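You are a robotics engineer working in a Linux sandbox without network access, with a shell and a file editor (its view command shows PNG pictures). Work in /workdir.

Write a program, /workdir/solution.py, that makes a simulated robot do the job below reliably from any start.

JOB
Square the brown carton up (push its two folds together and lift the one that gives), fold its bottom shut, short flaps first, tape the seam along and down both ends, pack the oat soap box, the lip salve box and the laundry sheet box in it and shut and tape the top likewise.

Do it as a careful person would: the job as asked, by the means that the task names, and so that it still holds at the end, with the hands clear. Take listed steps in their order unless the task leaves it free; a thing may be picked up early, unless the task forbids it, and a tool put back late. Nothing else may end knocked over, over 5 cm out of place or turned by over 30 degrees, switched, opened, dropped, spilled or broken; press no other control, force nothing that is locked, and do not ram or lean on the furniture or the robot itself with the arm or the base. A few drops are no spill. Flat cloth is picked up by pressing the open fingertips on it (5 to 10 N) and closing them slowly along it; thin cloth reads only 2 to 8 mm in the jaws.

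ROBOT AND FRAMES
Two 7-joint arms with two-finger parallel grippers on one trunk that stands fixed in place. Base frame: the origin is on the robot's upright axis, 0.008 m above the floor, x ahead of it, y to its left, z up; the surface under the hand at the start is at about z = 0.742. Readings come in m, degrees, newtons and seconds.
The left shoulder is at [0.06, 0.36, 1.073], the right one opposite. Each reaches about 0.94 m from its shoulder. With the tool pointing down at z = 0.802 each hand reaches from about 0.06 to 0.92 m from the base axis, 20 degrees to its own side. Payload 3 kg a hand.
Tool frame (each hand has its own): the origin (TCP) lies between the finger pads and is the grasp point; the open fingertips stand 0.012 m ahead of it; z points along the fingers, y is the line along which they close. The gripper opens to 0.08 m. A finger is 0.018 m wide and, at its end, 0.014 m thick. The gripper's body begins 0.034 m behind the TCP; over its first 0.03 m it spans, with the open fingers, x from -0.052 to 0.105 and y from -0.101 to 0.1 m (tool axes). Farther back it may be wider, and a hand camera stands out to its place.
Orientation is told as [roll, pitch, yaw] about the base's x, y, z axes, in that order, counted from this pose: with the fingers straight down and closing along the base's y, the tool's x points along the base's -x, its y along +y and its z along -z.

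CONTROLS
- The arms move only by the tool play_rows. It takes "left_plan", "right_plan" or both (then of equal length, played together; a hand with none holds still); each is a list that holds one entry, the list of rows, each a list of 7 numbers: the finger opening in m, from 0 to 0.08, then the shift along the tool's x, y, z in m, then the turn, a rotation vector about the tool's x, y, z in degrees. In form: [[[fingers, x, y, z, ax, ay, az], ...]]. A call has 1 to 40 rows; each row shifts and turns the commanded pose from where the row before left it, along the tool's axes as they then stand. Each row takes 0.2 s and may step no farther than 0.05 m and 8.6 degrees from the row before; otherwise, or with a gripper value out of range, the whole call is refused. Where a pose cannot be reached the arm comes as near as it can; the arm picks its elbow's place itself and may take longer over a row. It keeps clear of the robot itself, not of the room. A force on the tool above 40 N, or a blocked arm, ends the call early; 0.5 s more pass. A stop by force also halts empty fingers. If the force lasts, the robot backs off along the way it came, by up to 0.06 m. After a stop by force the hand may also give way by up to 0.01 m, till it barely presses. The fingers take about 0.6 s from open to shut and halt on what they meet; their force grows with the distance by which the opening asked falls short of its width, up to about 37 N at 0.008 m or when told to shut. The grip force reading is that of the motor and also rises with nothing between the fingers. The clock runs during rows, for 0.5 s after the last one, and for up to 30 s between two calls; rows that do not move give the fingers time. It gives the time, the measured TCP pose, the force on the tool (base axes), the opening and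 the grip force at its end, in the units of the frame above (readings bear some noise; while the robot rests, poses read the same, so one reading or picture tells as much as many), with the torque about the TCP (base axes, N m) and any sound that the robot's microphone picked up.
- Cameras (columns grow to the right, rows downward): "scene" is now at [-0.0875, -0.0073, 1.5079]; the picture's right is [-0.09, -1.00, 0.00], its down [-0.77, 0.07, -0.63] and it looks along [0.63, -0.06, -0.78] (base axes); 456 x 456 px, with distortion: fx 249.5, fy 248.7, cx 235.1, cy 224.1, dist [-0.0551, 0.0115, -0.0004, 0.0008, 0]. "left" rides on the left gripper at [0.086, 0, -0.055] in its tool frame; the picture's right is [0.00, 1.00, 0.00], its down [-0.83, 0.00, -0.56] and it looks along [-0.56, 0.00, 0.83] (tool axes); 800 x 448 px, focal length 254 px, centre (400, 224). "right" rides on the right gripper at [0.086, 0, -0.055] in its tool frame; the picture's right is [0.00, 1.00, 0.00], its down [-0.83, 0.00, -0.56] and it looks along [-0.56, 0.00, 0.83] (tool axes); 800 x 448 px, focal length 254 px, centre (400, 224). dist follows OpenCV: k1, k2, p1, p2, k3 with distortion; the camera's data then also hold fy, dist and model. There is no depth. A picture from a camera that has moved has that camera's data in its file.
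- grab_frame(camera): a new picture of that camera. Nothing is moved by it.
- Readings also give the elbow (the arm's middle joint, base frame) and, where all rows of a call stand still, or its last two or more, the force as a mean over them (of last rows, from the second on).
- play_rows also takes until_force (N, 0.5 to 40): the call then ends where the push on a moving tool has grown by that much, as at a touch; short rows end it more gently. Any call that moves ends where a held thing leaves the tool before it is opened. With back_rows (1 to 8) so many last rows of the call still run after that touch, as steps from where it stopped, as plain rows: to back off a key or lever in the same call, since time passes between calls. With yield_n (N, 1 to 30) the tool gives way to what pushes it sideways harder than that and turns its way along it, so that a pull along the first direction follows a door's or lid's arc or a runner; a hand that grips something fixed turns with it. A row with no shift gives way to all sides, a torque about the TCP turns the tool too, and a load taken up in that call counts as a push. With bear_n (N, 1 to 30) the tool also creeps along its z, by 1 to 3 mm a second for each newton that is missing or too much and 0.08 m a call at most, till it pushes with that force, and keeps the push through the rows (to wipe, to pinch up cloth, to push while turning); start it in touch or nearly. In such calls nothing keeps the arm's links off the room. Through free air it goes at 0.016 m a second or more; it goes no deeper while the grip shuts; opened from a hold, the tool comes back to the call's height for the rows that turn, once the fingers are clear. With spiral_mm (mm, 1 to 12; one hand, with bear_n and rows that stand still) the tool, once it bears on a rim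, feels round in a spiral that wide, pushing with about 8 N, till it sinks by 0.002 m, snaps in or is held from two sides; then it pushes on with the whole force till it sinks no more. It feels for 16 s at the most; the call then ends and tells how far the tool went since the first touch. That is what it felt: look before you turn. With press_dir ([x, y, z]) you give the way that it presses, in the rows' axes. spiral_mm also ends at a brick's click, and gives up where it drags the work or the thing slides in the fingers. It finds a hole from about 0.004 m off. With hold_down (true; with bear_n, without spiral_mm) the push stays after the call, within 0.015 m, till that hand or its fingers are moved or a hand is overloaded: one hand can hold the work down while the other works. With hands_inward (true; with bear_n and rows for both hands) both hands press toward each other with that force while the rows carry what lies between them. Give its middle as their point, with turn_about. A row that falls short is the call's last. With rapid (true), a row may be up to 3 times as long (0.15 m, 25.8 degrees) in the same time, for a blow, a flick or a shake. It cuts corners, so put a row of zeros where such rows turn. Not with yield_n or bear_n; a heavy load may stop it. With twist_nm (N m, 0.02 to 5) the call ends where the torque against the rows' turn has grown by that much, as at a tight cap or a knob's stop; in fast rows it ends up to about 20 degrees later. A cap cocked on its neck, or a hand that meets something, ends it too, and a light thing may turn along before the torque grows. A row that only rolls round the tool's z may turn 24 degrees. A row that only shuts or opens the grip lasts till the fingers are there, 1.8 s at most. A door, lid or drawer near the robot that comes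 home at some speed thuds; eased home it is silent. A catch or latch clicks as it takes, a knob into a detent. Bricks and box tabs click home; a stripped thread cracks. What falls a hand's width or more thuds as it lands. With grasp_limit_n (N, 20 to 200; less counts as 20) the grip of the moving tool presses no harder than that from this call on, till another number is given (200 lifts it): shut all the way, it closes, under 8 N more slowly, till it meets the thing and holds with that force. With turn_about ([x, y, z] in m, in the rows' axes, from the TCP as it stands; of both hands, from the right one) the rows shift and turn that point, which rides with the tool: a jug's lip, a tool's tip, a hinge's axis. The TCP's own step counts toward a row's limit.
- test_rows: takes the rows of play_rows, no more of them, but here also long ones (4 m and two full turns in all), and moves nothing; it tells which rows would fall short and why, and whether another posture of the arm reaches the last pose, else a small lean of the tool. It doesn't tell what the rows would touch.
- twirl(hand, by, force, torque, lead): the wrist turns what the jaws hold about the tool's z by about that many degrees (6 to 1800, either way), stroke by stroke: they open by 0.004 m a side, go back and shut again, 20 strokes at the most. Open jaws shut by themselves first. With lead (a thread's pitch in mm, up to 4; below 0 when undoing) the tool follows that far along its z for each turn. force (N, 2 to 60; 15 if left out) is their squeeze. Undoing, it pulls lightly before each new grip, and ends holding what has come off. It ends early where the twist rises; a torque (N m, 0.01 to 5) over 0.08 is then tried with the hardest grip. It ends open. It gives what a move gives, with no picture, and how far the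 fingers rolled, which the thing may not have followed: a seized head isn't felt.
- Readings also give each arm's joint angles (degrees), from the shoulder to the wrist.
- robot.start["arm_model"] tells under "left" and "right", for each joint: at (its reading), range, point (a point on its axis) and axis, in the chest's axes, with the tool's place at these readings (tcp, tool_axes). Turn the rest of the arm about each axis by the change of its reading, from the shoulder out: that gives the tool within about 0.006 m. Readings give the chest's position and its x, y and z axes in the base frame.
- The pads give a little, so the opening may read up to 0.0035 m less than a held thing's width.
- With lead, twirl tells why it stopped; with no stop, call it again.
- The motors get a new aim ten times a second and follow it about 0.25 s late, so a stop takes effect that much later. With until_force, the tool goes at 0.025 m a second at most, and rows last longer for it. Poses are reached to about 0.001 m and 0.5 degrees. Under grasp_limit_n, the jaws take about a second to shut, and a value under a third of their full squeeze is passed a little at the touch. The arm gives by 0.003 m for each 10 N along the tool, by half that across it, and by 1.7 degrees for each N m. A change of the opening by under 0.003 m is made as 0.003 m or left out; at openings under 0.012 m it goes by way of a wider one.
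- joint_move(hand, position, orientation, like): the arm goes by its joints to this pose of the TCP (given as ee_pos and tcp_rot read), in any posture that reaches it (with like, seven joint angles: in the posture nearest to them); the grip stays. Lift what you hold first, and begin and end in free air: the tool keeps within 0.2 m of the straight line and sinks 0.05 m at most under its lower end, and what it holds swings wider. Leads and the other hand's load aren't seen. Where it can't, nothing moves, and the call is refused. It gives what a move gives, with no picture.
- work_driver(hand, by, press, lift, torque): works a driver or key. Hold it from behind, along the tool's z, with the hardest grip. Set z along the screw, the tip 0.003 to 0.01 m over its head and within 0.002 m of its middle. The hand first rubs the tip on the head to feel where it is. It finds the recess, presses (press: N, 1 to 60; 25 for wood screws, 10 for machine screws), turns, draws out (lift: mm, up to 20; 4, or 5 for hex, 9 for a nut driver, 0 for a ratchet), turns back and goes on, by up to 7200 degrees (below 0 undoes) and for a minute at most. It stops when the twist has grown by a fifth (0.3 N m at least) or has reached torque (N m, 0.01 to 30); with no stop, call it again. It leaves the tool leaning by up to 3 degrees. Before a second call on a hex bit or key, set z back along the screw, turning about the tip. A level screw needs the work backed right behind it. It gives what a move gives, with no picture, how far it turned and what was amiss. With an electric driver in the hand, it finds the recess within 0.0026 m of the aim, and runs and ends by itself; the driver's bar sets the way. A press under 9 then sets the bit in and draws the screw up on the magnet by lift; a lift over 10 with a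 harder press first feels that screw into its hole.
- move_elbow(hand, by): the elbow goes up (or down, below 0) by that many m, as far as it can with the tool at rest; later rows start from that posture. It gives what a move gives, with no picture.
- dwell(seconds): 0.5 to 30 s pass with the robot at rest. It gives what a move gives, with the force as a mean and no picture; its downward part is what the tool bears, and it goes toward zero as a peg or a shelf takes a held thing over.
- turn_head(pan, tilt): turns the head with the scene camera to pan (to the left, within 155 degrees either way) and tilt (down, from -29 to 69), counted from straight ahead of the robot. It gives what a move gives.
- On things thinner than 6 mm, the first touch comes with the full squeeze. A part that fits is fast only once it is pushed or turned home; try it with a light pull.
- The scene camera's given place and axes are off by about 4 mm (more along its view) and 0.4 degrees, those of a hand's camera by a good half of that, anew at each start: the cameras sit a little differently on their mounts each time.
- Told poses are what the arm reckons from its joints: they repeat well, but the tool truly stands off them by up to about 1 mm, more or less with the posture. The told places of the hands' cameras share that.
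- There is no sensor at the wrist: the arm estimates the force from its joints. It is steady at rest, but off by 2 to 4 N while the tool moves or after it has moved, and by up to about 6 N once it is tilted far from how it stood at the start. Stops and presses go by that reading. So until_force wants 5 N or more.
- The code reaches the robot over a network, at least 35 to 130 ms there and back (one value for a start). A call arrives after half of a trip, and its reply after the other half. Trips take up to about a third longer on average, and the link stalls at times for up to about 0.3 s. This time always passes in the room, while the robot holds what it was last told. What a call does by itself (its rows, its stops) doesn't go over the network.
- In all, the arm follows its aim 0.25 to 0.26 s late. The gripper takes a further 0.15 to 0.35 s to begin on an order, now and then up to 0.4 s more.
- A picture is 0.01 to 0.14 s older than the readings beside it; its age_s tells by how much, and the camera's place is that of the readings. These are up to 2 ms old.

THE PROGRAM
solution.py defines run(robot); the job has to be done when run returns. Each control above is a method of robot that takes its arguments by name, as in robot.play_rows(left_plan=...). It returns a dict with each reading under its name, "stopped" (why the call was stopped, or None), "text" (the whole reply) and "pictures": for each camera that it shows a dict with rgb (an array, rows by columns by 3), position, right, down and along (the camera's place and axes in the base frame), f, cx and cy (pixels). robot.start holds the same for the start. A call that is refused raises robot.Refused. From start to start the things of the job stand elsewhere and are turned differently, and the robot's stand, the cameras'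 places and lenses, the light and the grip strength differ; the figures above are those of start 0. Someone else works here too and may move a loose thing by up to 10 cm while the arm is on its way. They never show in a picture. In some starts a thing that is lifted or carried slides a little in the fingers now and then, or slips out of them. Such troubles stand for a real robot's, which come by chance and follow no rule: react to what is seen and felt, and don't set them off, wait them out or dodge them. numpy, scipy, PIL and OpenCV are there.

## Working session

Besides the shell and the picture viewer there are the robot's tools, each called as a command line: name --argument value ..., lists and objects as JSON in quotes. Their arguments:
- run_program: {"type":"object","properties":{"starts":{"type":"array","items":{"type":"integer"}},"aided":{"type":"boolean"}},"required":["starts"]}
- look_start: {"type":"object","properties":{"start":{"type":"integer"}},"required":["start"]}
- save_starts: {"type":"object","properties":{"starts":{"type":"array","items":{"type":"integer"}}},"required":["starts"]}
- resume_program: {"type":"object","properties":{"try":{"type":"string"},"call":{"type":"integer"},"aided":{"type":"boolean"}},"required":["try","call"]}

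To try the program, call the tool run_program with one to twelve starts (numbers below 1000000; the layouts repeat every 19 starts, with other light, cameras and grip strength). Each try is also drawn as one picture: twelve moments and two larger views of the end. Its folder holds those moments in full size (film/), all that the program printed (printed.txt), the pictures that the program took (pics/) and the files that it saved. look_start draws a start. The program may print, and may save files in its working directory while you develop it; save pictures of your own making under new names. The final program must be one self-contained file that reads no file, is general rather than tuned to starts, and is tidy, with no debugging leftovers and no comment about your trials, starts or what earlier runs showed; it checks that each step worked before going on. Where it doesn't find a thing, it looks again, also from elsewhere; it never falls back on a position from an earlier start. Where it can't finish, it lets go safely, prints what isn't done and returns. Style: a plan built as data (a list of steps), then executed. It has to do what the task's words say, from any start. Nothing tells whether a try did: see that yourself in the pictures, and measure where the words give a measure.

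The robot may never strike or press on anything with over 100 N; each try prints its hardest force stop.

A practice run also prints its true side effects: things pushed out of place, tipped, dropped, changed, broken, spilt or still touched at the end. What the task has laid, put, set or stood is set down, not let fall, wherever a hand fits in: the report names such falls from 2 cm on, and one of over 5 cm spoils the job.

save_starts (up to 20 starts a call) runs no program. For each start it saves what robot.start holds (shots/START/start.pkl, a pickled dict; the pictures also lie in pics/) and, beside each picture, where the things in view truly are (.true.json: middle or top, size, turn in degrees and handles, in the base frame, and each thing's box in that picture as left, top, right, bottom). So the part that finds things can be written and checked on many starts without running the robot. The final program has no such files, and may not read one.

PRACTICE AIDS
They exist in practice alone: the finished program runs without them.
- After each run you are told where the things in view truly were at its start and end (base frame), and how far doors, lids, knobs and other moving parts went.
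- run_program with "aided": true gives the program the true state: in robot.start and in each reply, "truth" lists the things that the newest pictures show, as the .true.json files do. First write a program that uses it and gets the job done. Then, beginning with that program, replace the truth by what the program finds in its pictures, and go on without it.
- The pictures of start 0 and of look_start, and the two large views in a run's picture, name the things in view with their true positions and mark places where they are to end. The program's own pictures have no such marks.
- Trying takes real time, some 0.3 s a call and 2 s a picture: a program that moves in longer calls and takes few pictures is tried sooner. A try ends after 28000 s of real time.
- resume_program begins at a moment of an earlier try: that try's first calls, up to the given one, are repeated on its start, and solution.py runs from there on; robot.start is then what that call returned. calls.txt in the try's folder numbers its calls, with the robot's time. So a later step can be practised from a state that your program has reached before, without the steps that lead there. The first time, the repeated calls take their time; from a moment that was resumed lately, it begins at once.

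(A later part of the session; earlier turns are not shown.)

View /workdir/m_scene.png

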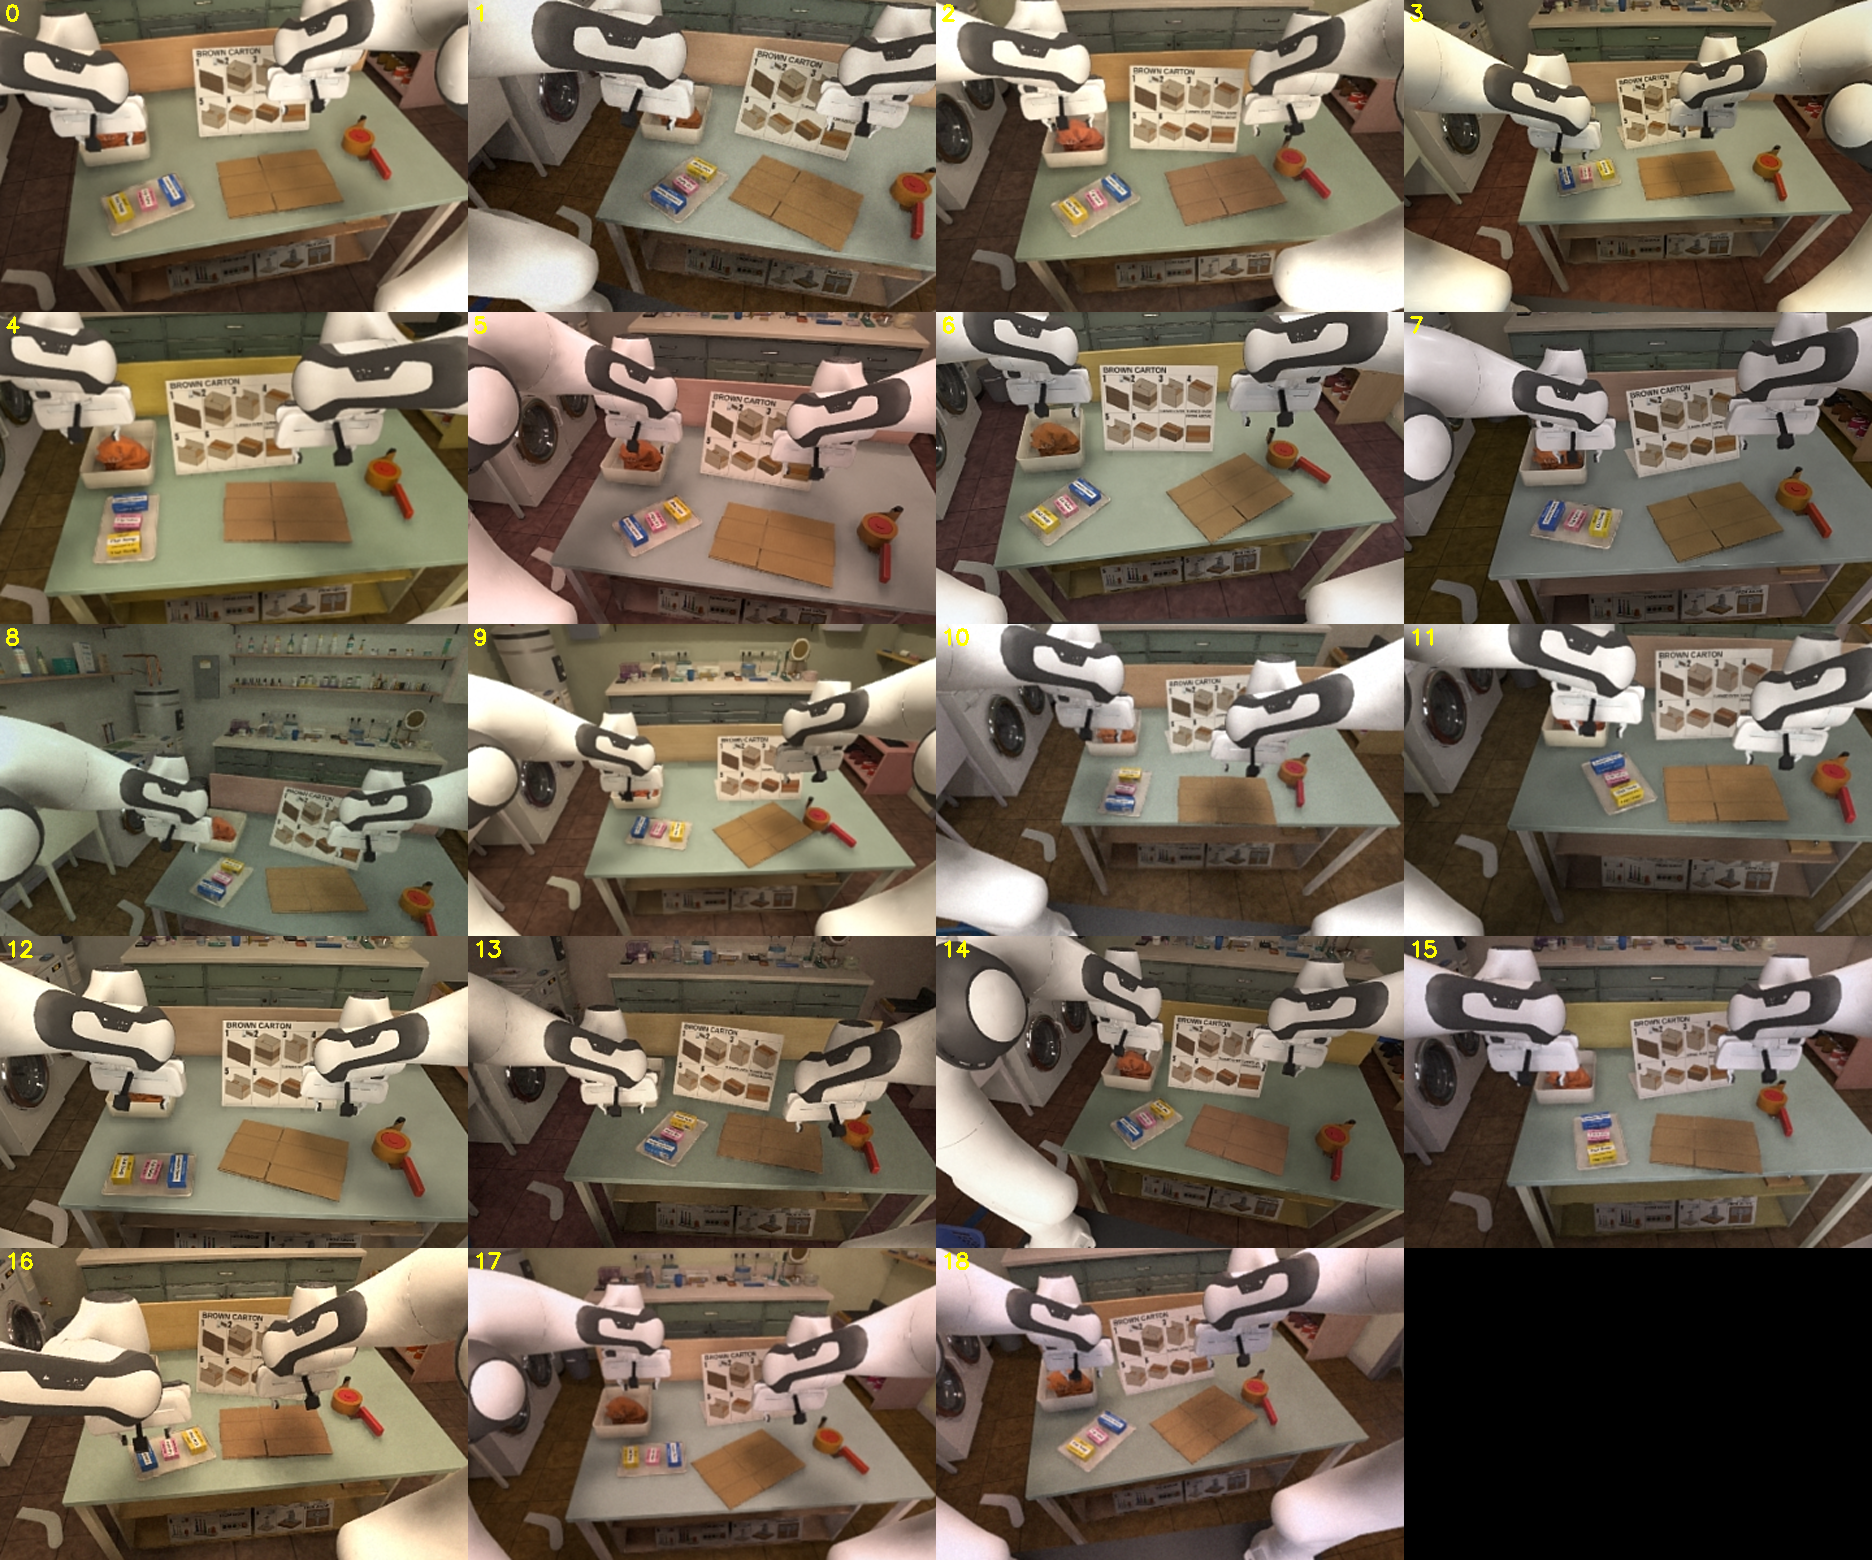

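View /workdir/m_r.png

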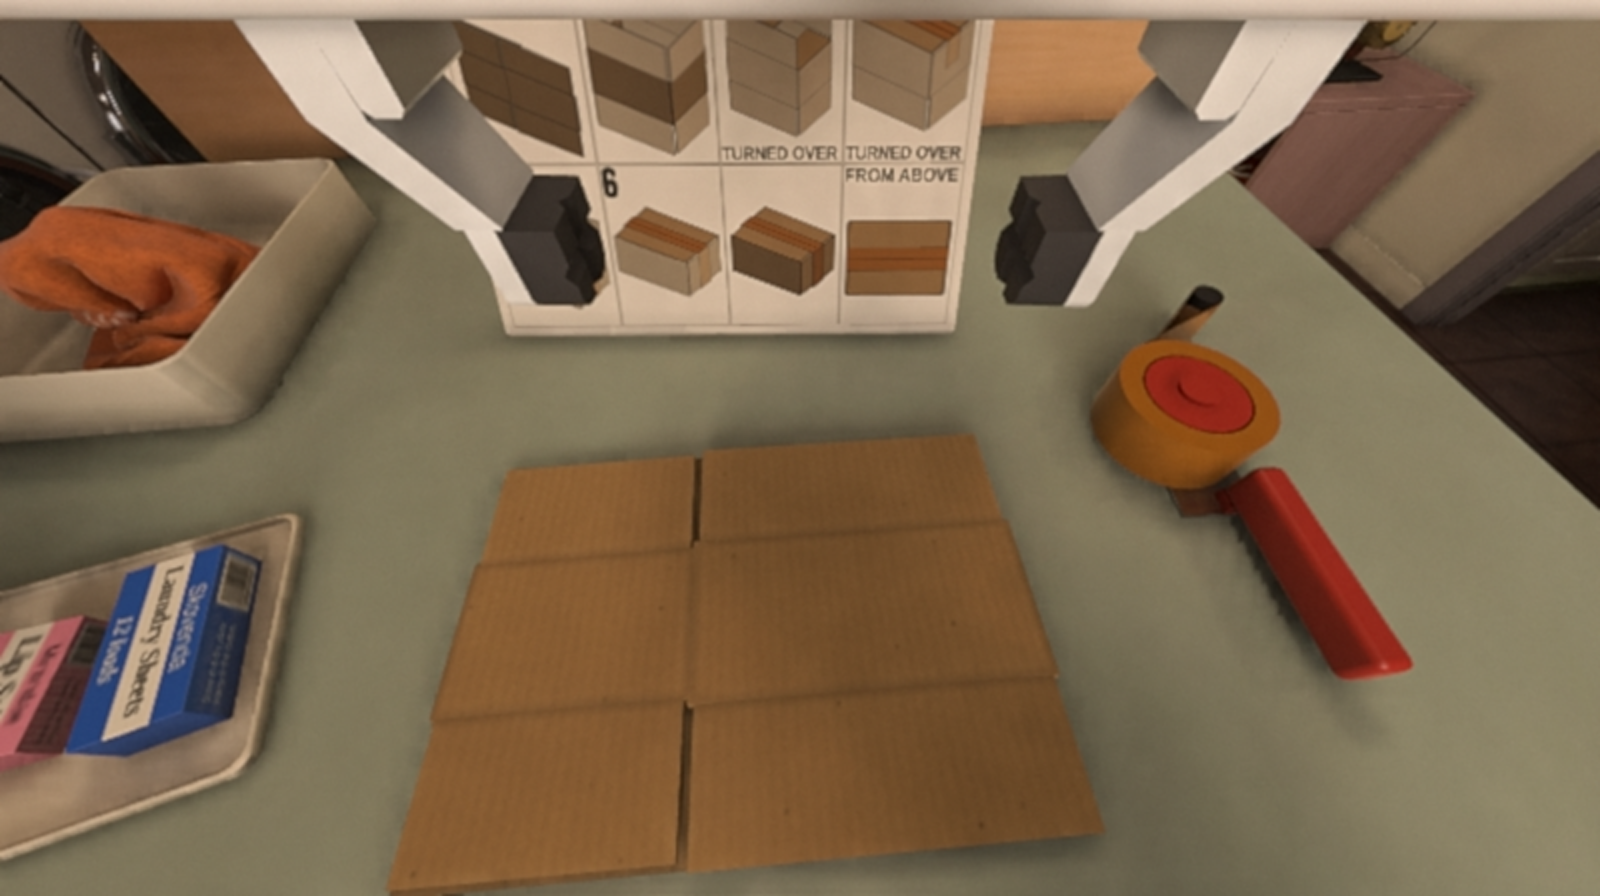

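```bash
mkdir -p /workdir/dev; cd /workdir; cat > dev/lib0.py <<'E'
import numpy as np, cv2, json, time
from scipy.spatial.transform import Rotation as Rot, Slerp
np.set_printoptions(precision=4, suppress=True, linewidth=200)
R0 = np.diag([-1.0, 1.0, -1.0])
Z = np.array([0, 0, 1.0])
def unit(v):
    v = np.asarray(v, float); return v / np.linalg.norm(v)
def rot(axis, deg): return Rot.from_rotvec(unit(axis) * np.radians(deg)).as_matrix()
def rpy(r, p, y): return Rot.from_euler('xyz', [r, p, y], degrees=True).as_matrix() @ R0
def to_rpy(R): return Rot.from_matrix(R @ R0.T).as_euler('xyz', degrees=True)
def frame(z, x):
    z = unit(z); x = np.asarray(x, float); x = unit(x - z * (x @ z)); return np.column_stack([x, np.cross(z, x), z])
CAM_P = np.array([0.086, 0, -0.055]); CAM_R = np.column_stack([[0, 1, 0], [-0.827, 0, -0.562], [-0.562, 0, 0.827]])
def cam_pose(eye, target, down):
    a = unit(np.subtract(target, eye)); d = np.asarray(down, float); d = unit(d - a * (d @ a))
    R = np.column_stack([np.cross(d, a), d, a]) @ CAM_R.T
    R = Rot.from_matrix(R).as_matrix()
    return np.asarray(eye) - R @ CAM_P, R
class Bot:
    def __init__(s, robot):
        s.r = robot; s.last = robot.start; s.cmd = {}; s.w = {}; s.T = {}
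        s.note(robot.start)
        for h in ('left', 'right'):
            s.cmd[h] = s.pose(h); s.w[h] = s.last[h + '_width']
            if s.last[h + '_finger_force'] > 5: s.w[h] = 0.0
    def note(s, o):
        if 'left_ee_pos' in o: s.last = o
        tr = o.get('truth')
        if tr:
            if isinstance(tr, dict): tr = tr.get('things', [])
            for t in tr: s.T[t['name']] = t
        return o
    def pose(s, h): return np.array(s.last[h + '_ee_pos']), rpy(*s.last[h + '_tcp_rot'])
    def F(s, h): return np.array(s.last[h + '_wrist_force'])
    def st(s, tag=''):
        o = s.last
        print(tag, 't=%.1f' % o['time'], *['| %s p%s r%s F%s w%.4f g%.0f' % (h[0], o[h + '_ee_pos'], o[h + '_tcp_rot'], o[h + '_wrist_force'], o[h + '_width'], o[h + '_finger_force']) for h in ('left', 'right')], o['stopped'] or '')
    def play(s, seq, **kw):
        n = len(next(iter(seq.values())))
        for i in range(0, n, 40):
            args = {}
            for h, ps in seq.items():
                p, R = s.cmd[h]; rows = []
                for q, Q, w in ps[i:i + 40]:
                    rows.append([float(w)] + (R.T @ (q - p)).tolist() + Rot.from_matrix(R.T @ Q).as_rotvec(degrees=True).tolist()); p, R = q, Q
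                args[h + '_plan'] = [rows]; s.cmd[h] = (p, R); s.w[h] = w
            o = s.note(s.r.play_rows(**args, **kw))
            if o['stopped'] or kw.get('bear_n') or kw.get('yield_n'):
                for h in seq: s.cmd[h] = s.pose(h)
            if o['stopped']:
                print('STOP', o['stopped']); return o
        return o
    def go(s, left=None, right=None, v=0.04, a=8.0, **kw):
        paths = {h: (g if isinstance(g, list) else [g]) for h, g in (('left', left), ('right', right)) if g is not None}
        seq = {h: [] for h in paths}; cur = {h: (*s.cmd[h], s.w[h]) for h in paths}
        for k in range(max(len(p) for p in paths.values())):
            tg = {}; n = 1
            for h, P in paths.items():
                g = tuple(P[min(k, len(P) - 1)]) + (None, None)
                tg[h] = tuple(c if x is None else (np.asarray(x, float)) for c, x in zip(cur[h], g))
                n = max(n, int(np.ceil(np.linalg.norm(tg[h][0] - cur[h][0]) / v - 1e-6)), int(np.ceil(np.degrees(Rot.from_matrix(cur[h][1].T @ tg[h][1]).magnitude()) / a - 1e-6)))
            for h in paths:
                rv = Rot.from_matrix(cur[h][1].T @ tg[h][1]).as_rotvec()
                for i in range(1, n + 1):
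                    seq[h].append((cur[h][0] + (tg[h][0] - cur[h][0]) * i / n, cur[h][1] @ Rot.from_rotvec(rv * i / n).as_matrix(), float(tg[h][2])))
            cur = tg
        return s.play(seq, **kw)
    def grip(s, h, w, **kw): return s.go(**{h: (None, None, w)}, **kw)
    def jm(s, h, p, R, like=None):
        kw = {} if like is None else {'like': [float(x) for x in like]}
        o = s.note(s.r.joint_move(hand=h, position=[float(x) for x in p], orientation=to_rpy(R).tolist(), **kw)); s.cmd[h] = s.pose(h); return o
    def pic(s, c): return s.note(s.r.grab_frame(camera=c))['pictures'][c]
    def tr(s, cam='scene', full=False):
        s.T = {}
        for c in cam.split(): s.pic(c)
        out = []
        for n, t in s.T.items():
            if 'now' in t: out.append('%s=%.0f' % (n.replace('brown carton ', '').replace(' flap', ''), t['now']))
        print('   ', ', '.join(sorted(out)))
        for n in ('brown carton', 'brown carton inside', 'red tape gun'):
            if n in s.T: print('   ', {k: v for k, v in s.T[n].items() if k not in ('box', 'size')})
        if full:
            for n, t in s.T.items(): print('      ', t)
E
cat > dev/e1.py <<'E'
def run(robot):
    b = Bot(robot)
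    print(robot.start.keys(), type(robot.start.get('truth')))
    b.go(right=cam_pose([0.72,-0.207,1.02],[1.0,-0.207,0.90],[0,0,1])); b.st(); print(b.last['text']); print(b.last.keys(), b.last['pictures'].keys()); b.pic('right')
    b.go(right=cam_pose([0.78,-0.57,0.98],[0.80,-0.57,0.75],[1,0,0])); b.st(); b.pic('right')
    b.go(right=([0.84,-0.56,0.83],rpy(0,0,0))); b.st(); b.pic('right')
    b.go(right=([0.82,-0.52,0.83],rpy(0,0,-90))); b.st(); b.pic('right')
    b.go(right=([0.82,-0.52,0.90],rpy(0,0,0))); 
    b.go(right=([0.82,-0.62,0.83],rpy(0,0,90))); b.st(); b.pic('right')
    b.go(right=([0.65,-0.50,0.88],rpy(0,0,90))); 
    b.go(right=([0.65,-0.44,0.77],rpy(0,0,90))); b.st(); b.pic('right')
    b.go(right=([0.50,-0.40,0.85],rpy(0,0,0))); 
    b.go(right=([0.49,-0.41,0.765],rpy(0,0,0))); b.st(); b.pic('right')
    b.go(right=([0.47,-0.08,0.765],rpy(0,0,0))); b.st(); b.pic('right')
    b.tr(full=True)
E
cat dev/lib0.py dev/e1.py > solution.py
```

```text
(no output)
```

run_program --starts '[0]' --aided true

```text
start 0: the program ran to its end; ended at 25 s after 20 calls; force stops 1, the hardest at 54 N; side effects: none; picture: runs/002_start0/film.png
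truly, at the start (base frame, m): brown carton middle [0.635, -0.165, 0.744], turned -86.0 degrees; oat soap box middle [0.562, 0.257, 0.762], turned -156.0 degrees; brown carton inside top [0.59, -0.168, 0.821], turned -86.0 degrees; lip salve box middle [0.592, 0.178, 0.757], turned -165.0 degrees; laundry sheet box middle [0.619, 0.103, 0.761], turned -158.0 degrees; brown carton back wall middle [0.646, -0.314, 0.753], turned to 178.0 degrees (shut 90.0, open 0.0); brown carton back bottom flap middle [0.558, -0.321, 0.753], turned to 0.0 degrees (shut 90.0, open 0.0); toiletries tray middle [0.59, 0.182, 0.747], turned -160.0 degrees; brown carton back top flap middle [0.735, -0.307, 0.753], turned to 0.0 degrees (shut 90.0, open 0.0); brown carton left wall middle [0.632, -0.13, 0.751], turned to 2.0 degrees (shut 90.0, open 0.0); brown carton front bottom flap middle [0.546, -0.171, 0.744], turned to 0.0 degrees (shut 90.0, open 0.0); brown carton left bottom flap middle [0.548, -0.136, 0.751], turned to 0.0 degrees (shut 90.0, open 0.0); brown carton front top flap middle [0.724, -0.158, 0.744], turned to 0.0 degrees (shut 90.0, open 0.0); brown carton left top flap middle [0.717, -0.123, 0.751], turned to 0.0 degrees (shut 90.0, open 0.0); carton leaflet middle [1.0, -0.207, 0.875], turned -89.0 degrees; red tape gun middle [0.753, -0.576, 0.771], turned 2.0 degrees
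truly, at the end (base frame, m): brown carton middle [0.642, -0.16, 0.744], turned -91.0 degrees; oat soap box middle [0.562, 0.257, 0.762], turned -156.0 degrees; brown carton inside top [0.598, -0.159, 0.821], turned -91.0 degrees; lip salve box middle [0.592, 0.178, 0.757], turned -165.0 degrees; laundry sheet box middle [0.619, 0.103, 0.761], turned -158.0 degrees; brown carton left bottom flap middle [0.558, -0.123, 0.751], turned to -0.0 degrees (shut 90.0, open 0.0); brown carton front bottom flap middle [0.553, -0.158, 0.744], turned to 0.0 degrees (shut 90.0, open 0.0); brown carton left wall middle [0.643, -0.125, 0.751], turned to 2.0 degrees (shut 90.0, open 0.0); brown carton back bottom flap middle [0.55, -0.308, 0.753], turned to 0.0 degrees (shut 90.0, open 0.0); brown carton left top flap middle [0.728, -0.127, 0.751], turned to -0.0 degrees (shut 90.0, open 0.0); brown carton front top flap middle [0.731, -0.162, 0.744], turned to 0.0 degrees (shut 90.0, open 0.0); brown carton right bottom flap middle [0.553, -0.343, 0.747], turned to 0.0 degrees (shut 90.0, open 0.0); brown carton back wall middle [0.639, -0.31, 0.753], turned to 178.0 degrees (shut 90.0, open 0.0); toiletries tray middle [0.59, 0.182, 0.747], turned -160.0 degrees; brown carton back top flap middle [0.728, -0.312, 0.753], turned to 0.0 degrees (shut 90.0, open 0.0)
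truly, parts that move: brown carton back wall turns from 90 (shut) to 0 (open) degrees: 178 at the start, 178 to 178 on the way, 178 at the end; brown carton back bottom flap turns from 90 (shut) to 0 (open) degrees: 0 at the start, 0 to 0 on the way, 0 at the end; brown carton back top flap turns from 90 (shut) to 0 (open) degrees: 0 at the start, 0 to 0 on the way, 0 at the end; brown carton left wall turns from 90 (shut) to 0 (open) degrees: 2 at the start, 2 to 2 on the way, 2 at the end; brown carton front bottom flap turns from 90 (shut) to 0 (open) degrees: 0 at the start, 0 to 0 on the way, 0 at the end; brown carton left bottom flap turns from 90 (shut) to 0 (open) degrees: 0 at the start, 0 to 0 on the way, -0 at the end; brown carton front top flap turns from 90 (shut) to 0 (open) degrees: 0 at the start, 0 to 0 on the way, 0 at the end; brown carton left top flap turns from 90 (shut) to 0 (open) degrees: 0 at the start, 0 to 0 on the way, -0 at the end
: -91.0}
       {'name': 'lip salve box', 'centre': [0.592, 0.178, 0.757], 'size': [0.075, 0.05, 0.022], 'yaw': -165.0, 'tilt': 0, 'foot_top_z': [0.746, 0.768]}
       {'name': 'laundry sheet box', 'centre': [0.619, 0.103, 0.761], 'size': [0.105, 0.052, 0.03], 'yaw': -158.0, 'tilt': 0, 'foot_top_z': [0.746, 0.776]}
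       {'name': 'brown carton left bottom flap', 'centre': [0.558, -0.123, 0.751], 'handles': [[0.528, -0.147, 0.751]], 'moves': 'turns', 'axis': [-0.02, -1.0, 0.03], 'pivot': [0.596, -0.124, 0.751], 'now': -0.0, 'shut_open': [90.0, 0.0]}
       {'name': 'brown carton front bottom flap', 'centre': [0.553, -0.158, 0.744], 'handles': [[0.524, -0.122, 0.744]], 'moves': 'turns', 'axis': [0.02, 1.0, 0.0], 'pivot': [0.592, -0.159, 0.744], 'now': 0.0, 'shut_open': [90.0, 0.0]}
       {'name': 'brown carton left wall', 'centre': [0.643, -0.125, 0.751], 'moves': 'turns', 'axis': [-1.0, 0.02, 0.0], 'pivot': [0.641, -0.2, 0.751], 'now': 2.0, 'shut_open': [90.0, 0.0]}
       {'name': 'brown carton back bottom flap', 'centre': [0.55, -0.308, 0.753], 'handles': [[0.519, -0.343, 0.753]], 'moves': 'turns', 'axis': [-0.02, -1.0, 0.0], 'pivot': [0.588, -0.309, 0.753], 'now': 0.0, 'shut_open': [90.0, 0.0]}
       {'name': 'brown carton left top flap', 'centre': [0.728, -0.127, 0.751], 'handles': [[0.758, -0.128, 0.751]], 'moves': 'turns', 'axis': [0.02, 1.0, -0.03], 'pivot': [0.69, -0.126, 0.751], 'now': -0.0, 'shut_open': [90.0, 0.0]}
       {'name': 'brown carton front top flap', 'centre': [0.731, -0.162, 0.744], 'handles': [[0.761, -0.163, 0.744]], 'moves': 'turns', 'axis': [-0.02, -1.0, 0.0], 'pivot': [0.693, -0.161, 0.744], 'now': 0.0, 'shut_open': [90.0, 0.0]}
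       {'name': 'brown carton right bottom flap', 'centre': [0.553, -0.343, 0.747], 'handles': [[0.524, -0.319, 0.746]], 'moves': 'turns', 'axis': [0.02, 1.0, -0.03], 'pivot': [0.591, -0.344, 0.747], 'now': 0.0, 'shut_open': [90.0, 0.0]}
       {'name': 'brown carton back wall', 'centre': [0.639, -0.31, 0.753], 'moves': 'turns', 'axis': [-1.0, 0.02, 0.0], 'pivot': [0.636, -0.42, 0.751], 'now': 178.0, 'shut_open': [90.0, 0.0]}
       {'name': 'toiletries tray', 'centre': [0.59, 0.182, 0.747], 'size': [0.17, 0.26, 0.01], 'yaw': -160.0, 'tilt': 0, 'foot_top_z': [0.742, 0.752]}
       {'name': 'brown carton back top flap', 'centre': [0.728, -0.312, 0.753], 'handles': [[0.757, -0.313, 0.753]], 'moves': 'turns', 'axis': [0.02, 1.0, 0.0], 'pivot': [0.689, -0.311, 0.753], 'now': 0.0, 'shut_open': [90.0, 0.0]}
```

```bash
cd /workdir; head -c 4500 runs/002_start0/printed.txt; ls runs/002_start0 runs/002_start0/pics; cat runs/002_start0/calls.txt | cut -c1-200 | head -8
cat > mont.py <<'E'
import sys,cv2,glob,numpy as np
# mont.py out cols scale files...
out,cols,sc=sys.argv[1],int(sys.argv[2]),float(sys.argv[3]); fs=sys.argv[4:]
ims=[]
for f in fs:
    i=cv2.imread(f)
    if ('left' in f or 'right' in f) and i.shape[1]==800: i=i[::-1,::-1].copy()
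    i=cv2.resize(i,None,fx=sc,fy=sc,interpolation=cv2.INTER_AREA if sc<1 else cv2.INTER_CUBIC)
    cv2.putText(i,f.split('/')[-1][:-4],(5,15),0,0.5,(0,255,255),1); ims.append(i)
H=max(i.shape[0] for i in ims);W=max(i.shape[1] for i in ims)
ims=[np.pad(i,((0,H-i.shape[0]),(0,W-i.shape[1]),(0,0))) for i in ims]
while len(ims)%cols: ims.append(ims[0]*0)
cv2.imwrite(out,np.vstack([np.hstack(ims[r:r+cols]) for r in range(0,len(ims),cols)]))
E
python3 mont.py m.png 2 1 runs/002_start0/pics/*right.png
```

```text
dict_keys(['stopped', 'text', 'time', 'left_ee_pos', 'left_tcp_rot', 'left_wrist_force', 'left_ft_torque', 'left_width', 'left_finger_force', 'left_joint angles', 'left_elbow', 'right_ee_pos', 'right_tcp_rot', 'right_wrist_force', 'right_ft_torque', 'right_width', 'right_finger_force', 'right_joint angles', 'right_elbow', 'chest position', 'chest axes', 'head pan, tilt', 'truth', 'pictures', 'arm_model']) <class 'list'>
 t=1.8 | l p[0.5413, 0.2169, 1.0272] r[0.0, 0.0, -0.1] F[0.6, 1.9, 0.6] w0.0800 g0 | r p[0.8217, -0.2074, 1.0197] r[0.2, -32.6, 0.0] F[-2.9, -0.6, -3.1] w0.0800 g0 
time: 1.8
left_ee_pos: [0.5413, 0.2169, 1.0272]
left_tcp_rot: [0.0, 0.0, -0.1]
left_wrist_force: [0.6, 1.9, 0.6]
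left_ft_torque: [-0.23, 0.02, -0.01]
left_width: 0.08
left_finger_force: 0.0
left_joint angles: [11.5, -4.8, 5.0, 131.1, 0.5, 53.7, 16.1]
left_elbow: [0.113, 0.3421, 1.3952]
right_ee_pos: [0.8217, -0.2074, 1.0197]
right_tcp_rot: [0.2, -32.6, 0.0]
right_wrist_force: [-2.9, -0.6, -3.1]
right_ft_torque: [-0.11, -0.37, 0.16]
right_width: 0.08
right_finger_force: 0.1
right_joint angles: [12.4, 30.6, -1.2, 94.4, -13.6, 23.6, 22.5]
right_elbow: [0.2869, -0.3119, 1.3029]
right joints allow a turn about the tool's z of: [130.0, -260.0]
chest position: [-0.0001, -0.0, 1.0729]
chest axes: [[1.0, 0.0, 0.0002], [0.0, 1.0, 0.0], [-0.0002, 0.0, 1.0]]
head pan, tilt: [-5.4, 51.0]
dict_keys(['stopped', 'text', 'time', 'left_ee_pos', 'left_tcp_rot', 'left_wrist_force', 'left_ft_torque', 'left_width', 'left_finger_force', 'left_joint angles', 'left_elbow', 'right_ee_pos', 'right_tcp_rot', 'right_wrist_force', 'right_ft_torque', 'right_width', 'right_finger_force', 'right_joint angles', 'right_elbow', "right joints allow a turn about the tool's z of", 'chest position', 'chest axes', 'head pan, tilt', 'truth', 'pictures']) dict_keys([])
 t=4.2 | l p[0.5416, 0.2168, 1.0271] r[0.0, 0.0, -0.1] F[0.8, -0.1, 0.7] w0.0800 g0 | r p[0.825, -0.4514, 0.9322] r[0.0, 8.9, 0.1] F[0.9, 0.6, -2.3] w0.0800 g0 
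 t=5.8 | l p[0.5414, 0.2169, 1.0271] r[0.0, 0.0, 0.0] F[1.6, 0.2, 0.5] w0.0800 g0 | r p[0.8566, -0.4413, 0.8798] r[0.1, -20.2, 0.2] F[0.0, 0.2, -1.5] w0.0800 g0 
 t=8.9 | l p[0.5415, 0.2169, 1.027] r[0.0, 0.0, 0.0] F[0.8, 0.2, 0.4] w0.0800 g0 | r p[0.8376, -0.4011, 0.8727] r[20.1, 0.2, -90.1] F[-1.8, -0.4, -3.3] w0.0800 g0 
 t=15.0 | l p[0.5416, 0.2169, 1.027] r[0.0, 0.0, 0.0] F[0.9, 0.0, 1.9] w0.0800 g0 | r p[0.8373, -0.5014, 0.873] r[-20.1, -0.2, 89.9] F[-2.1, -1.0, -3.1] w0.0800 g0 
STOP stopped in row 4 (right hand): the force on the tool passed its limit at 54 N (the readings are from after the stop); the commanded pose is now the measured one
 t=18.4 | l p[0.5414, 0.2174, 1.027] r[0.0, 0.0, 0.0] F[1.2, -0.9, 1.4] w0.0800 g0 | r p[0.6928, -0.3339, 0.7825] r[-19.7, -0.2, 89.9] F[-3.3, -1.7, 3.6] w0.0799 g0 stopped in row 4 (right hand): the force on the tool passed its limit at 54 N (the readings are from after the stop); the commanded pose is now the measured one
 t=22.6 | l p[0.5414, 0.2172, 1.027] r[0.0, 0.0, 0.0] F[2.1, -1.5, 1.1] w0.0800 g0 | r p[0.4898, -0.4099, 0.7627] r[0.2, 0.0, 0.0] F[-0.2, -1.7, -0.5] w0.0800 g0 
 t=25.1 | l p[0.5416, 0.2169, 1.027] r[0.0, 0.0, 0.0] F[1.5, -1.1, 1.3] w0.0800 g0 | r p[0.4707, -0.0793, 0.7637] r[-0.1, -0.1, -0.2] F[-1.1, -2.6, -2.0] w0.0800 g0 
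    back bottom=0, back top=0, back wall=178, front bottom=0, front top=0, left bottom=-0, left top=-0, left wall=2, right bottom=0
    {'name': 'brown carton', 'centre': [0.642, -0.16, 0.744], 'yaw': -91.0, 'tilt': 0, 'foot_top_z': [0.742, 0.746]}
    {'name': 'brown carton inside', 'top': [0.598, -0.159, 0.821], 'yaw': -91.0}
       {'name': 'brown carton', 'centre': [0.642, -0.16, 0.744], 'size': [0.22, 0.101, 0.004], 'yaw': -91.0, 'tilt': 0, 'foot_top_z': [0.742, 0.746]}
       {'name': 'oat soap box', 'centre': [0.562, 0.257, 0.762], 'size': [0.088, 0.055, 0.032], 'yaw': -156.0, 'tilt': 0, 'foot_top_z': [0.746, 0.778]}
       {'name': 'brown carton inside', 'top': [0.598, -0.159, 0.821], 'size': [0.208, 0.138], 'yaw': -91.0}
       {'name': 'lip salve box', 'centre': [0.592, 0.178, 0.757], 'size': [0.075, 0.05, 0.022], 'yaw': -165.0, 'tilt': 0, 'foot_top_z': [0.746, 0.768]}
       {'name': 'laundry sheet box', 'centre': [0.619, 0.103, 0.761], 'size': [0.105, 0.052, 0.03], 'yaw': -158.0, 'tilt': 0, 'foot_top_z': [0.746, 0.776]}
       {'name': 'brown carton left bottom flap', 'centre': [0.558, -0.123, 0.751], 'handles': [[0.528, -0.147, 0.751]], 'moves': 'turns', 'axisruns/002_start0:
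calls.txt
film
film.png
pics
printed.txt
solution.py

runs/002_start0/pics:
000_left.json
000_left.png
000_right.json
000_right.png
000_scene.json
000_scene.png
002_right.json
002_right.png
004_right.json
004_right.png
007_right.json
007_right.png
009_right.json
009_right.png
013_right.json
013_right.png
017_right.json
017_right.png
020_right.json
020_right.png
023_right.json
023_right.png
024_scene.json
024_scene.png
1 1.8 s play_rows
2 1.8 s grab_frame
3 4.2 s play_rows
4 4.2 s grab_frame
5 5.8 s play_rows
6 5.9 s grab_frame
7 8.9 s play_rows
8 8.9 s grab_frame
```

View /workdir/m.png

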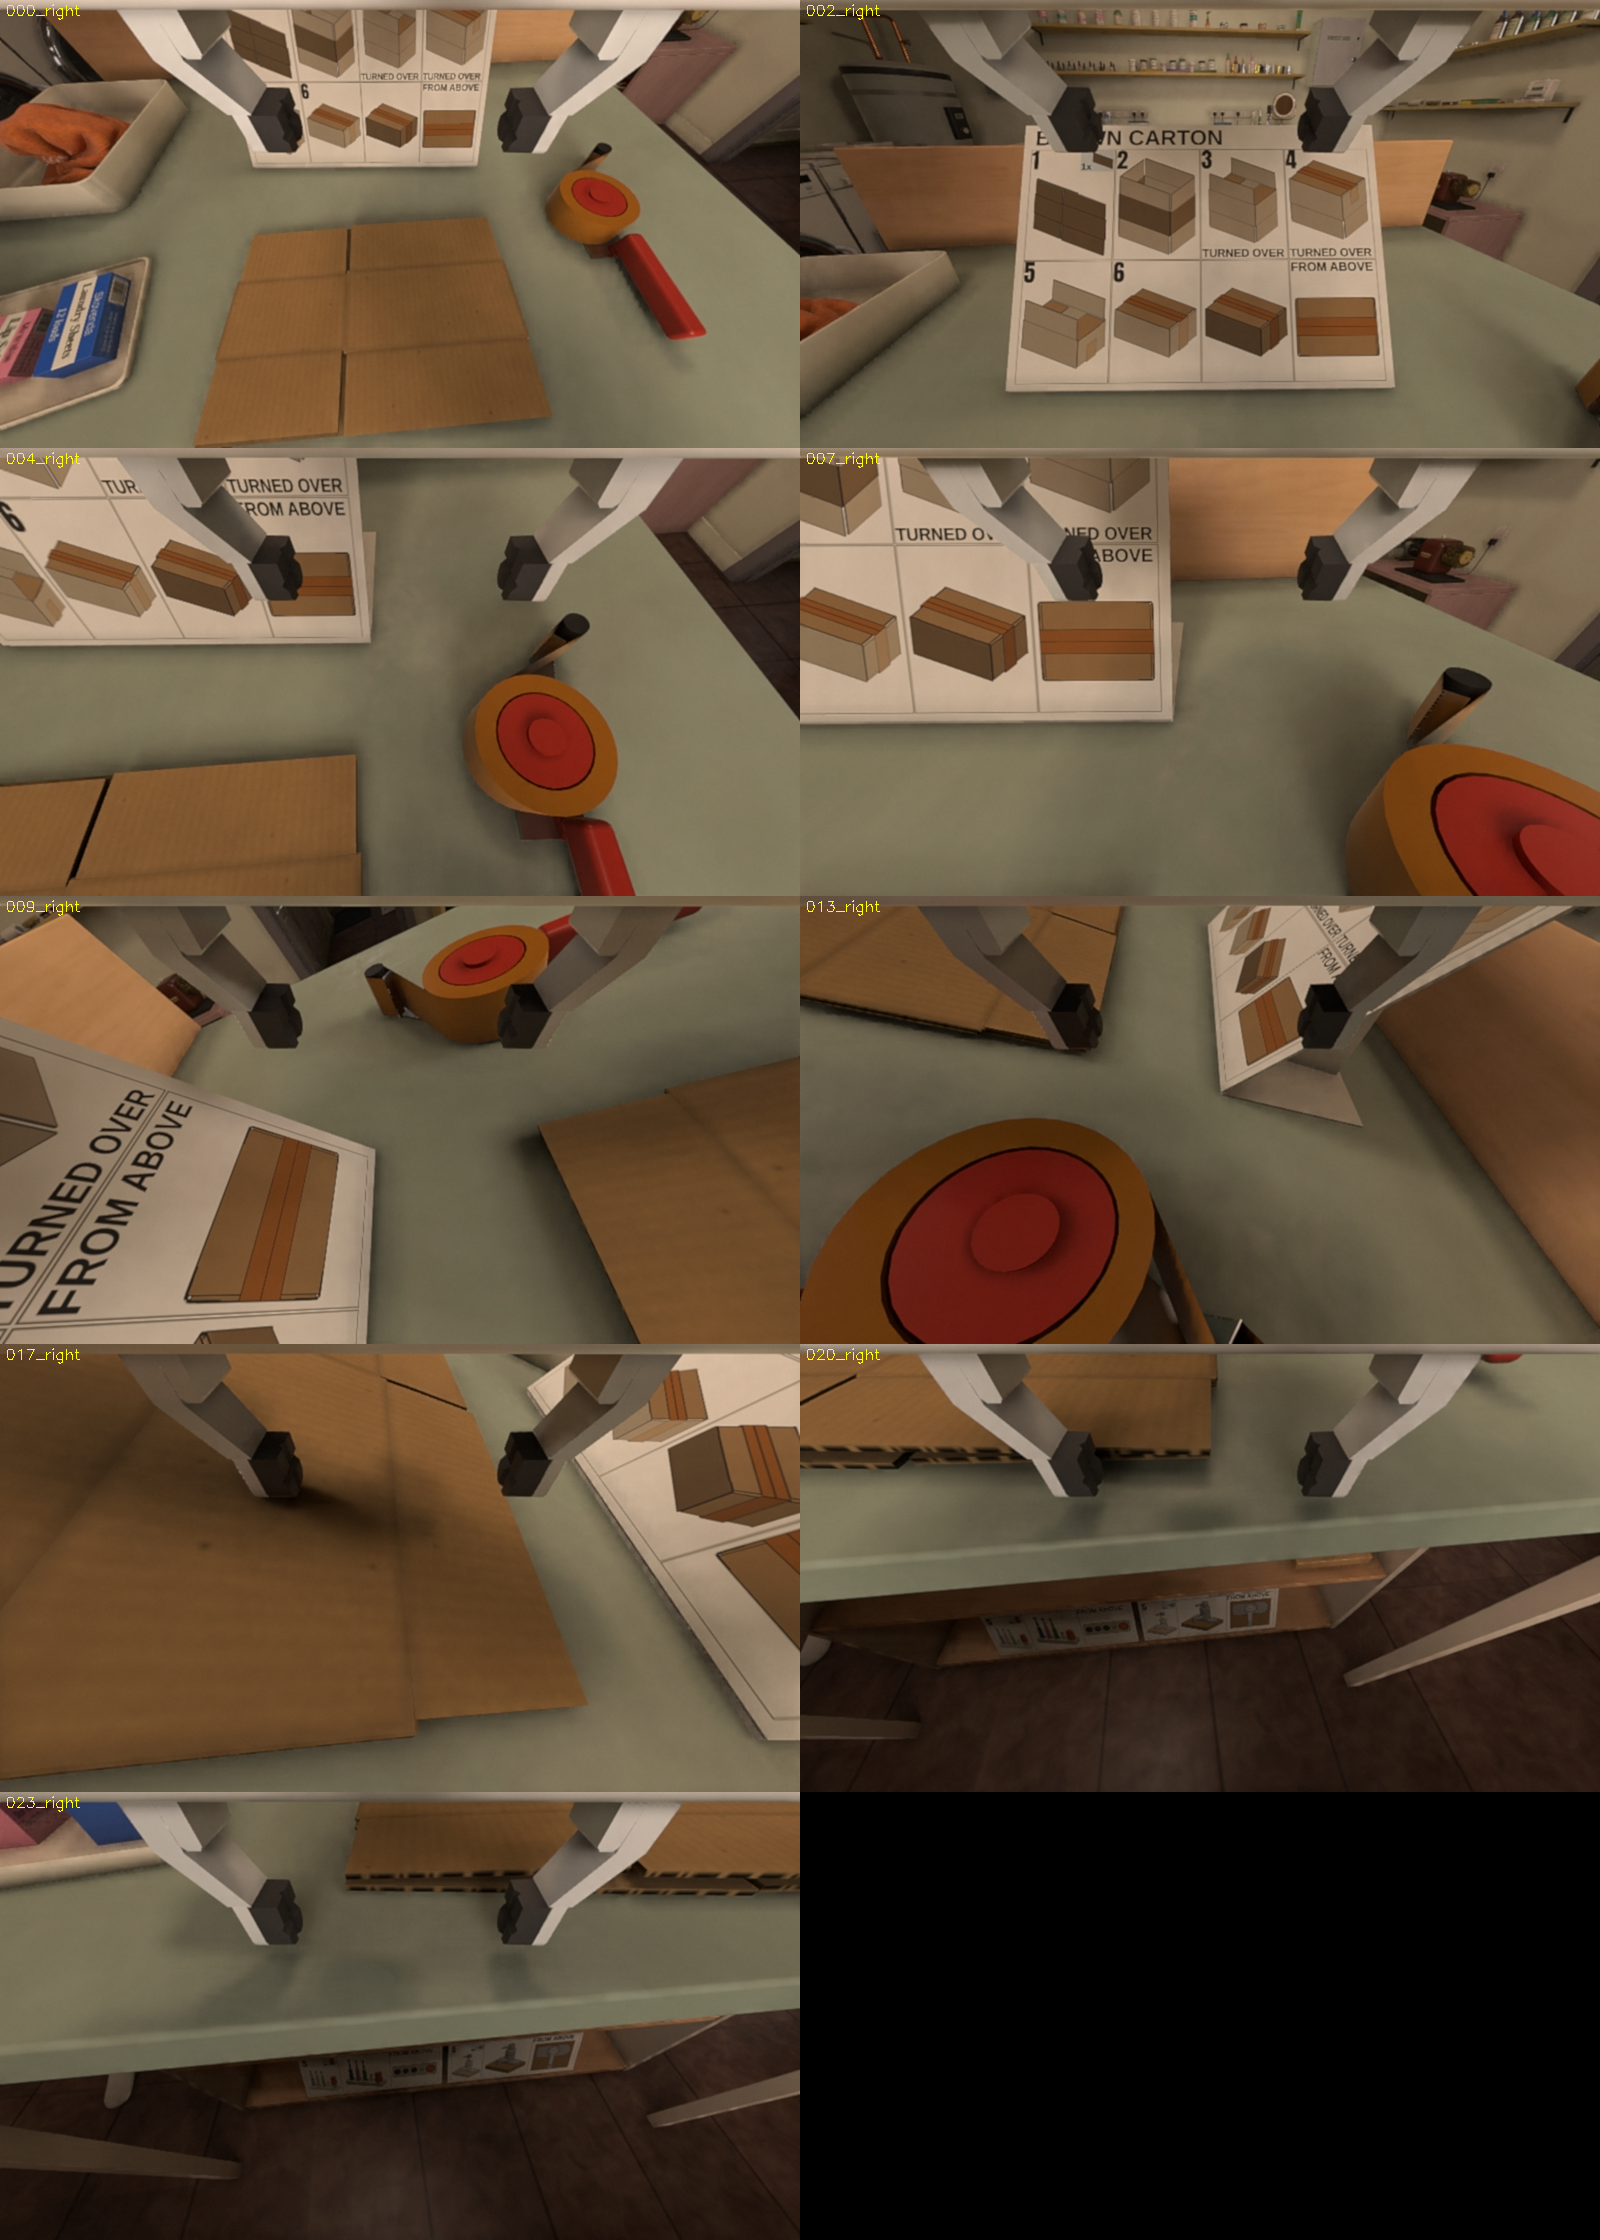

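View /workdir/runs/002_start0/film.png

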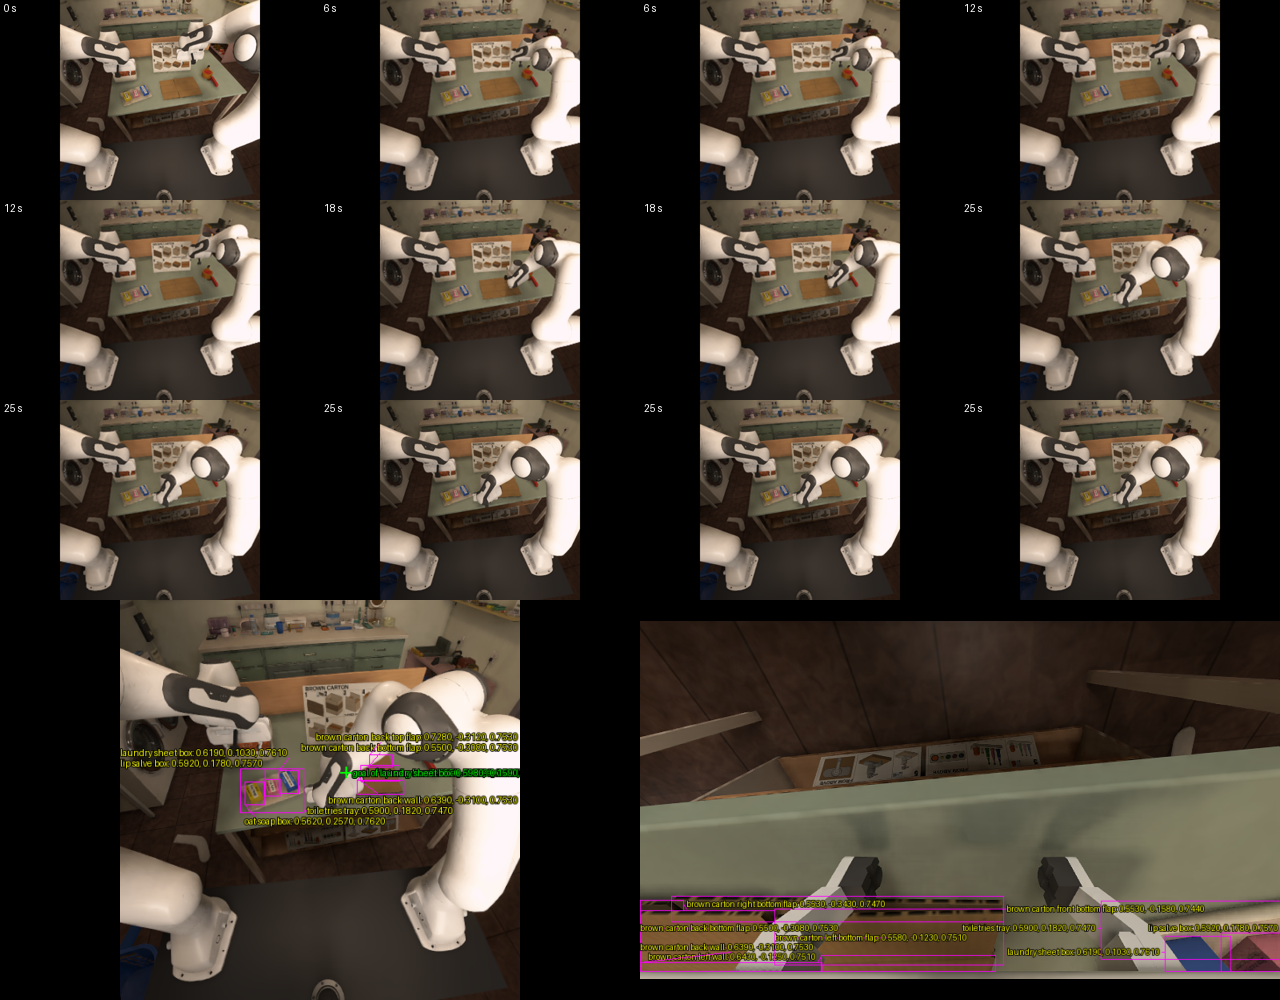

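```bash
cd /workdir; python3 - <<'E'
s=open('dev/lib0.py').read()
s=s.replace("""            if o['stopped']:
                print('STOP', o['stopped']); return o
""","""            if o['stopped']:
                print('STOP', o['stopped'][:110]); return o
            extra = [l for l in o['text'].split('\\n') if not l.startswith(('time', 'left_', 'right_', 'chest', 'head', 'left joints', 'right joints'))]
            if extra: print('TEXT', extra)
            for h in seq:
                e = np.linalg.norm(s.pose(h)[0] - s.cmd[h][0])
                if e > 0.012: print('SHORT', h, e); s.cmd[h] = s.pose(h)
""")
s+='''
def pad():
    print('.' * 2600)
'''
open('dev/lib0.py','w').write(s)
E
cat > dev/e2.py <<'E'
def run(robot):
    b = Bot(robot)
    g=b.T['red tape gun']; h=np.array(g['handles'][0]); y=g['yaw']
    b.go(right=cam_pose([0.72,-0.58,0.99],[0.76,-0.58,0.75],[1,0,0])); b.st(); b.pic('right')
    R=rpy(0,0,y+4)
    b.go(right=[(h+[0,0,0.08],R),(h,R)]); b.st(); b.pic('right')
    b.grip('right',0.0); b.st()
    b.go(right=(h+[0,0,0.2],R)); b.st(); b.note(robot.dwell(seconds=1)); b.st(); print(b.last['right_ft_torque']); b.tr('right')
    R=rpy(0,0,90)
    b.go(right=([0.5,-0.2,0.87],R)); b.st(); b.tr('right')
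    b.go(left=cam_pose([0.50,0.04,1.03],[0.50,0.02,0.87],[1,0,0])); b.st(); b.pic('left')
    b.go(left=cam_pose([0.50,0.0,1.15],[0.50,-0.02,0.87],[1,0,0])); b.st(); b.pic('left')
    b.go(left=cam_pose([0.50,0.2,1.05],[0.50,0.0,0.87],[0,-1,0])); 
    b.go(left=cam_pose([0.50,0.18,0.89],[0.50,0.0,0.87],[0,0,1])); b.st(); b.pic('left')
    b.go(left=cam_pose([0.40,0.13,0.89],[0.50,0.03,0.87],[0,0,1])); b.st(); b.pic('left')
    b.go(left=cam_pose([0.50,0.22,0.89],[0.50,0.0,0.87],[0,0,1]));
    b.go(left=cam_pose([0.61,0.13,0.89],[0.50,0.03,0.87],[0,0,1])); b.st(); b.pic('left')
    b.go(left=cam_pose([0.50,0.22,0.92],[0.50,0.0,0.92],[0,0,1]));
    b.go(right=([0.5,-0.2,0.87],rpy(0,0,0)))
    b.go(left=cam_pose([0.50,0.06,0.92],[0.50,-0.2,0.95],[0,0,1]));b.st(); b.pic('left')
E
cat dev/lib0.py dev/e2.py > solution.py
```

```text
(no output)
```

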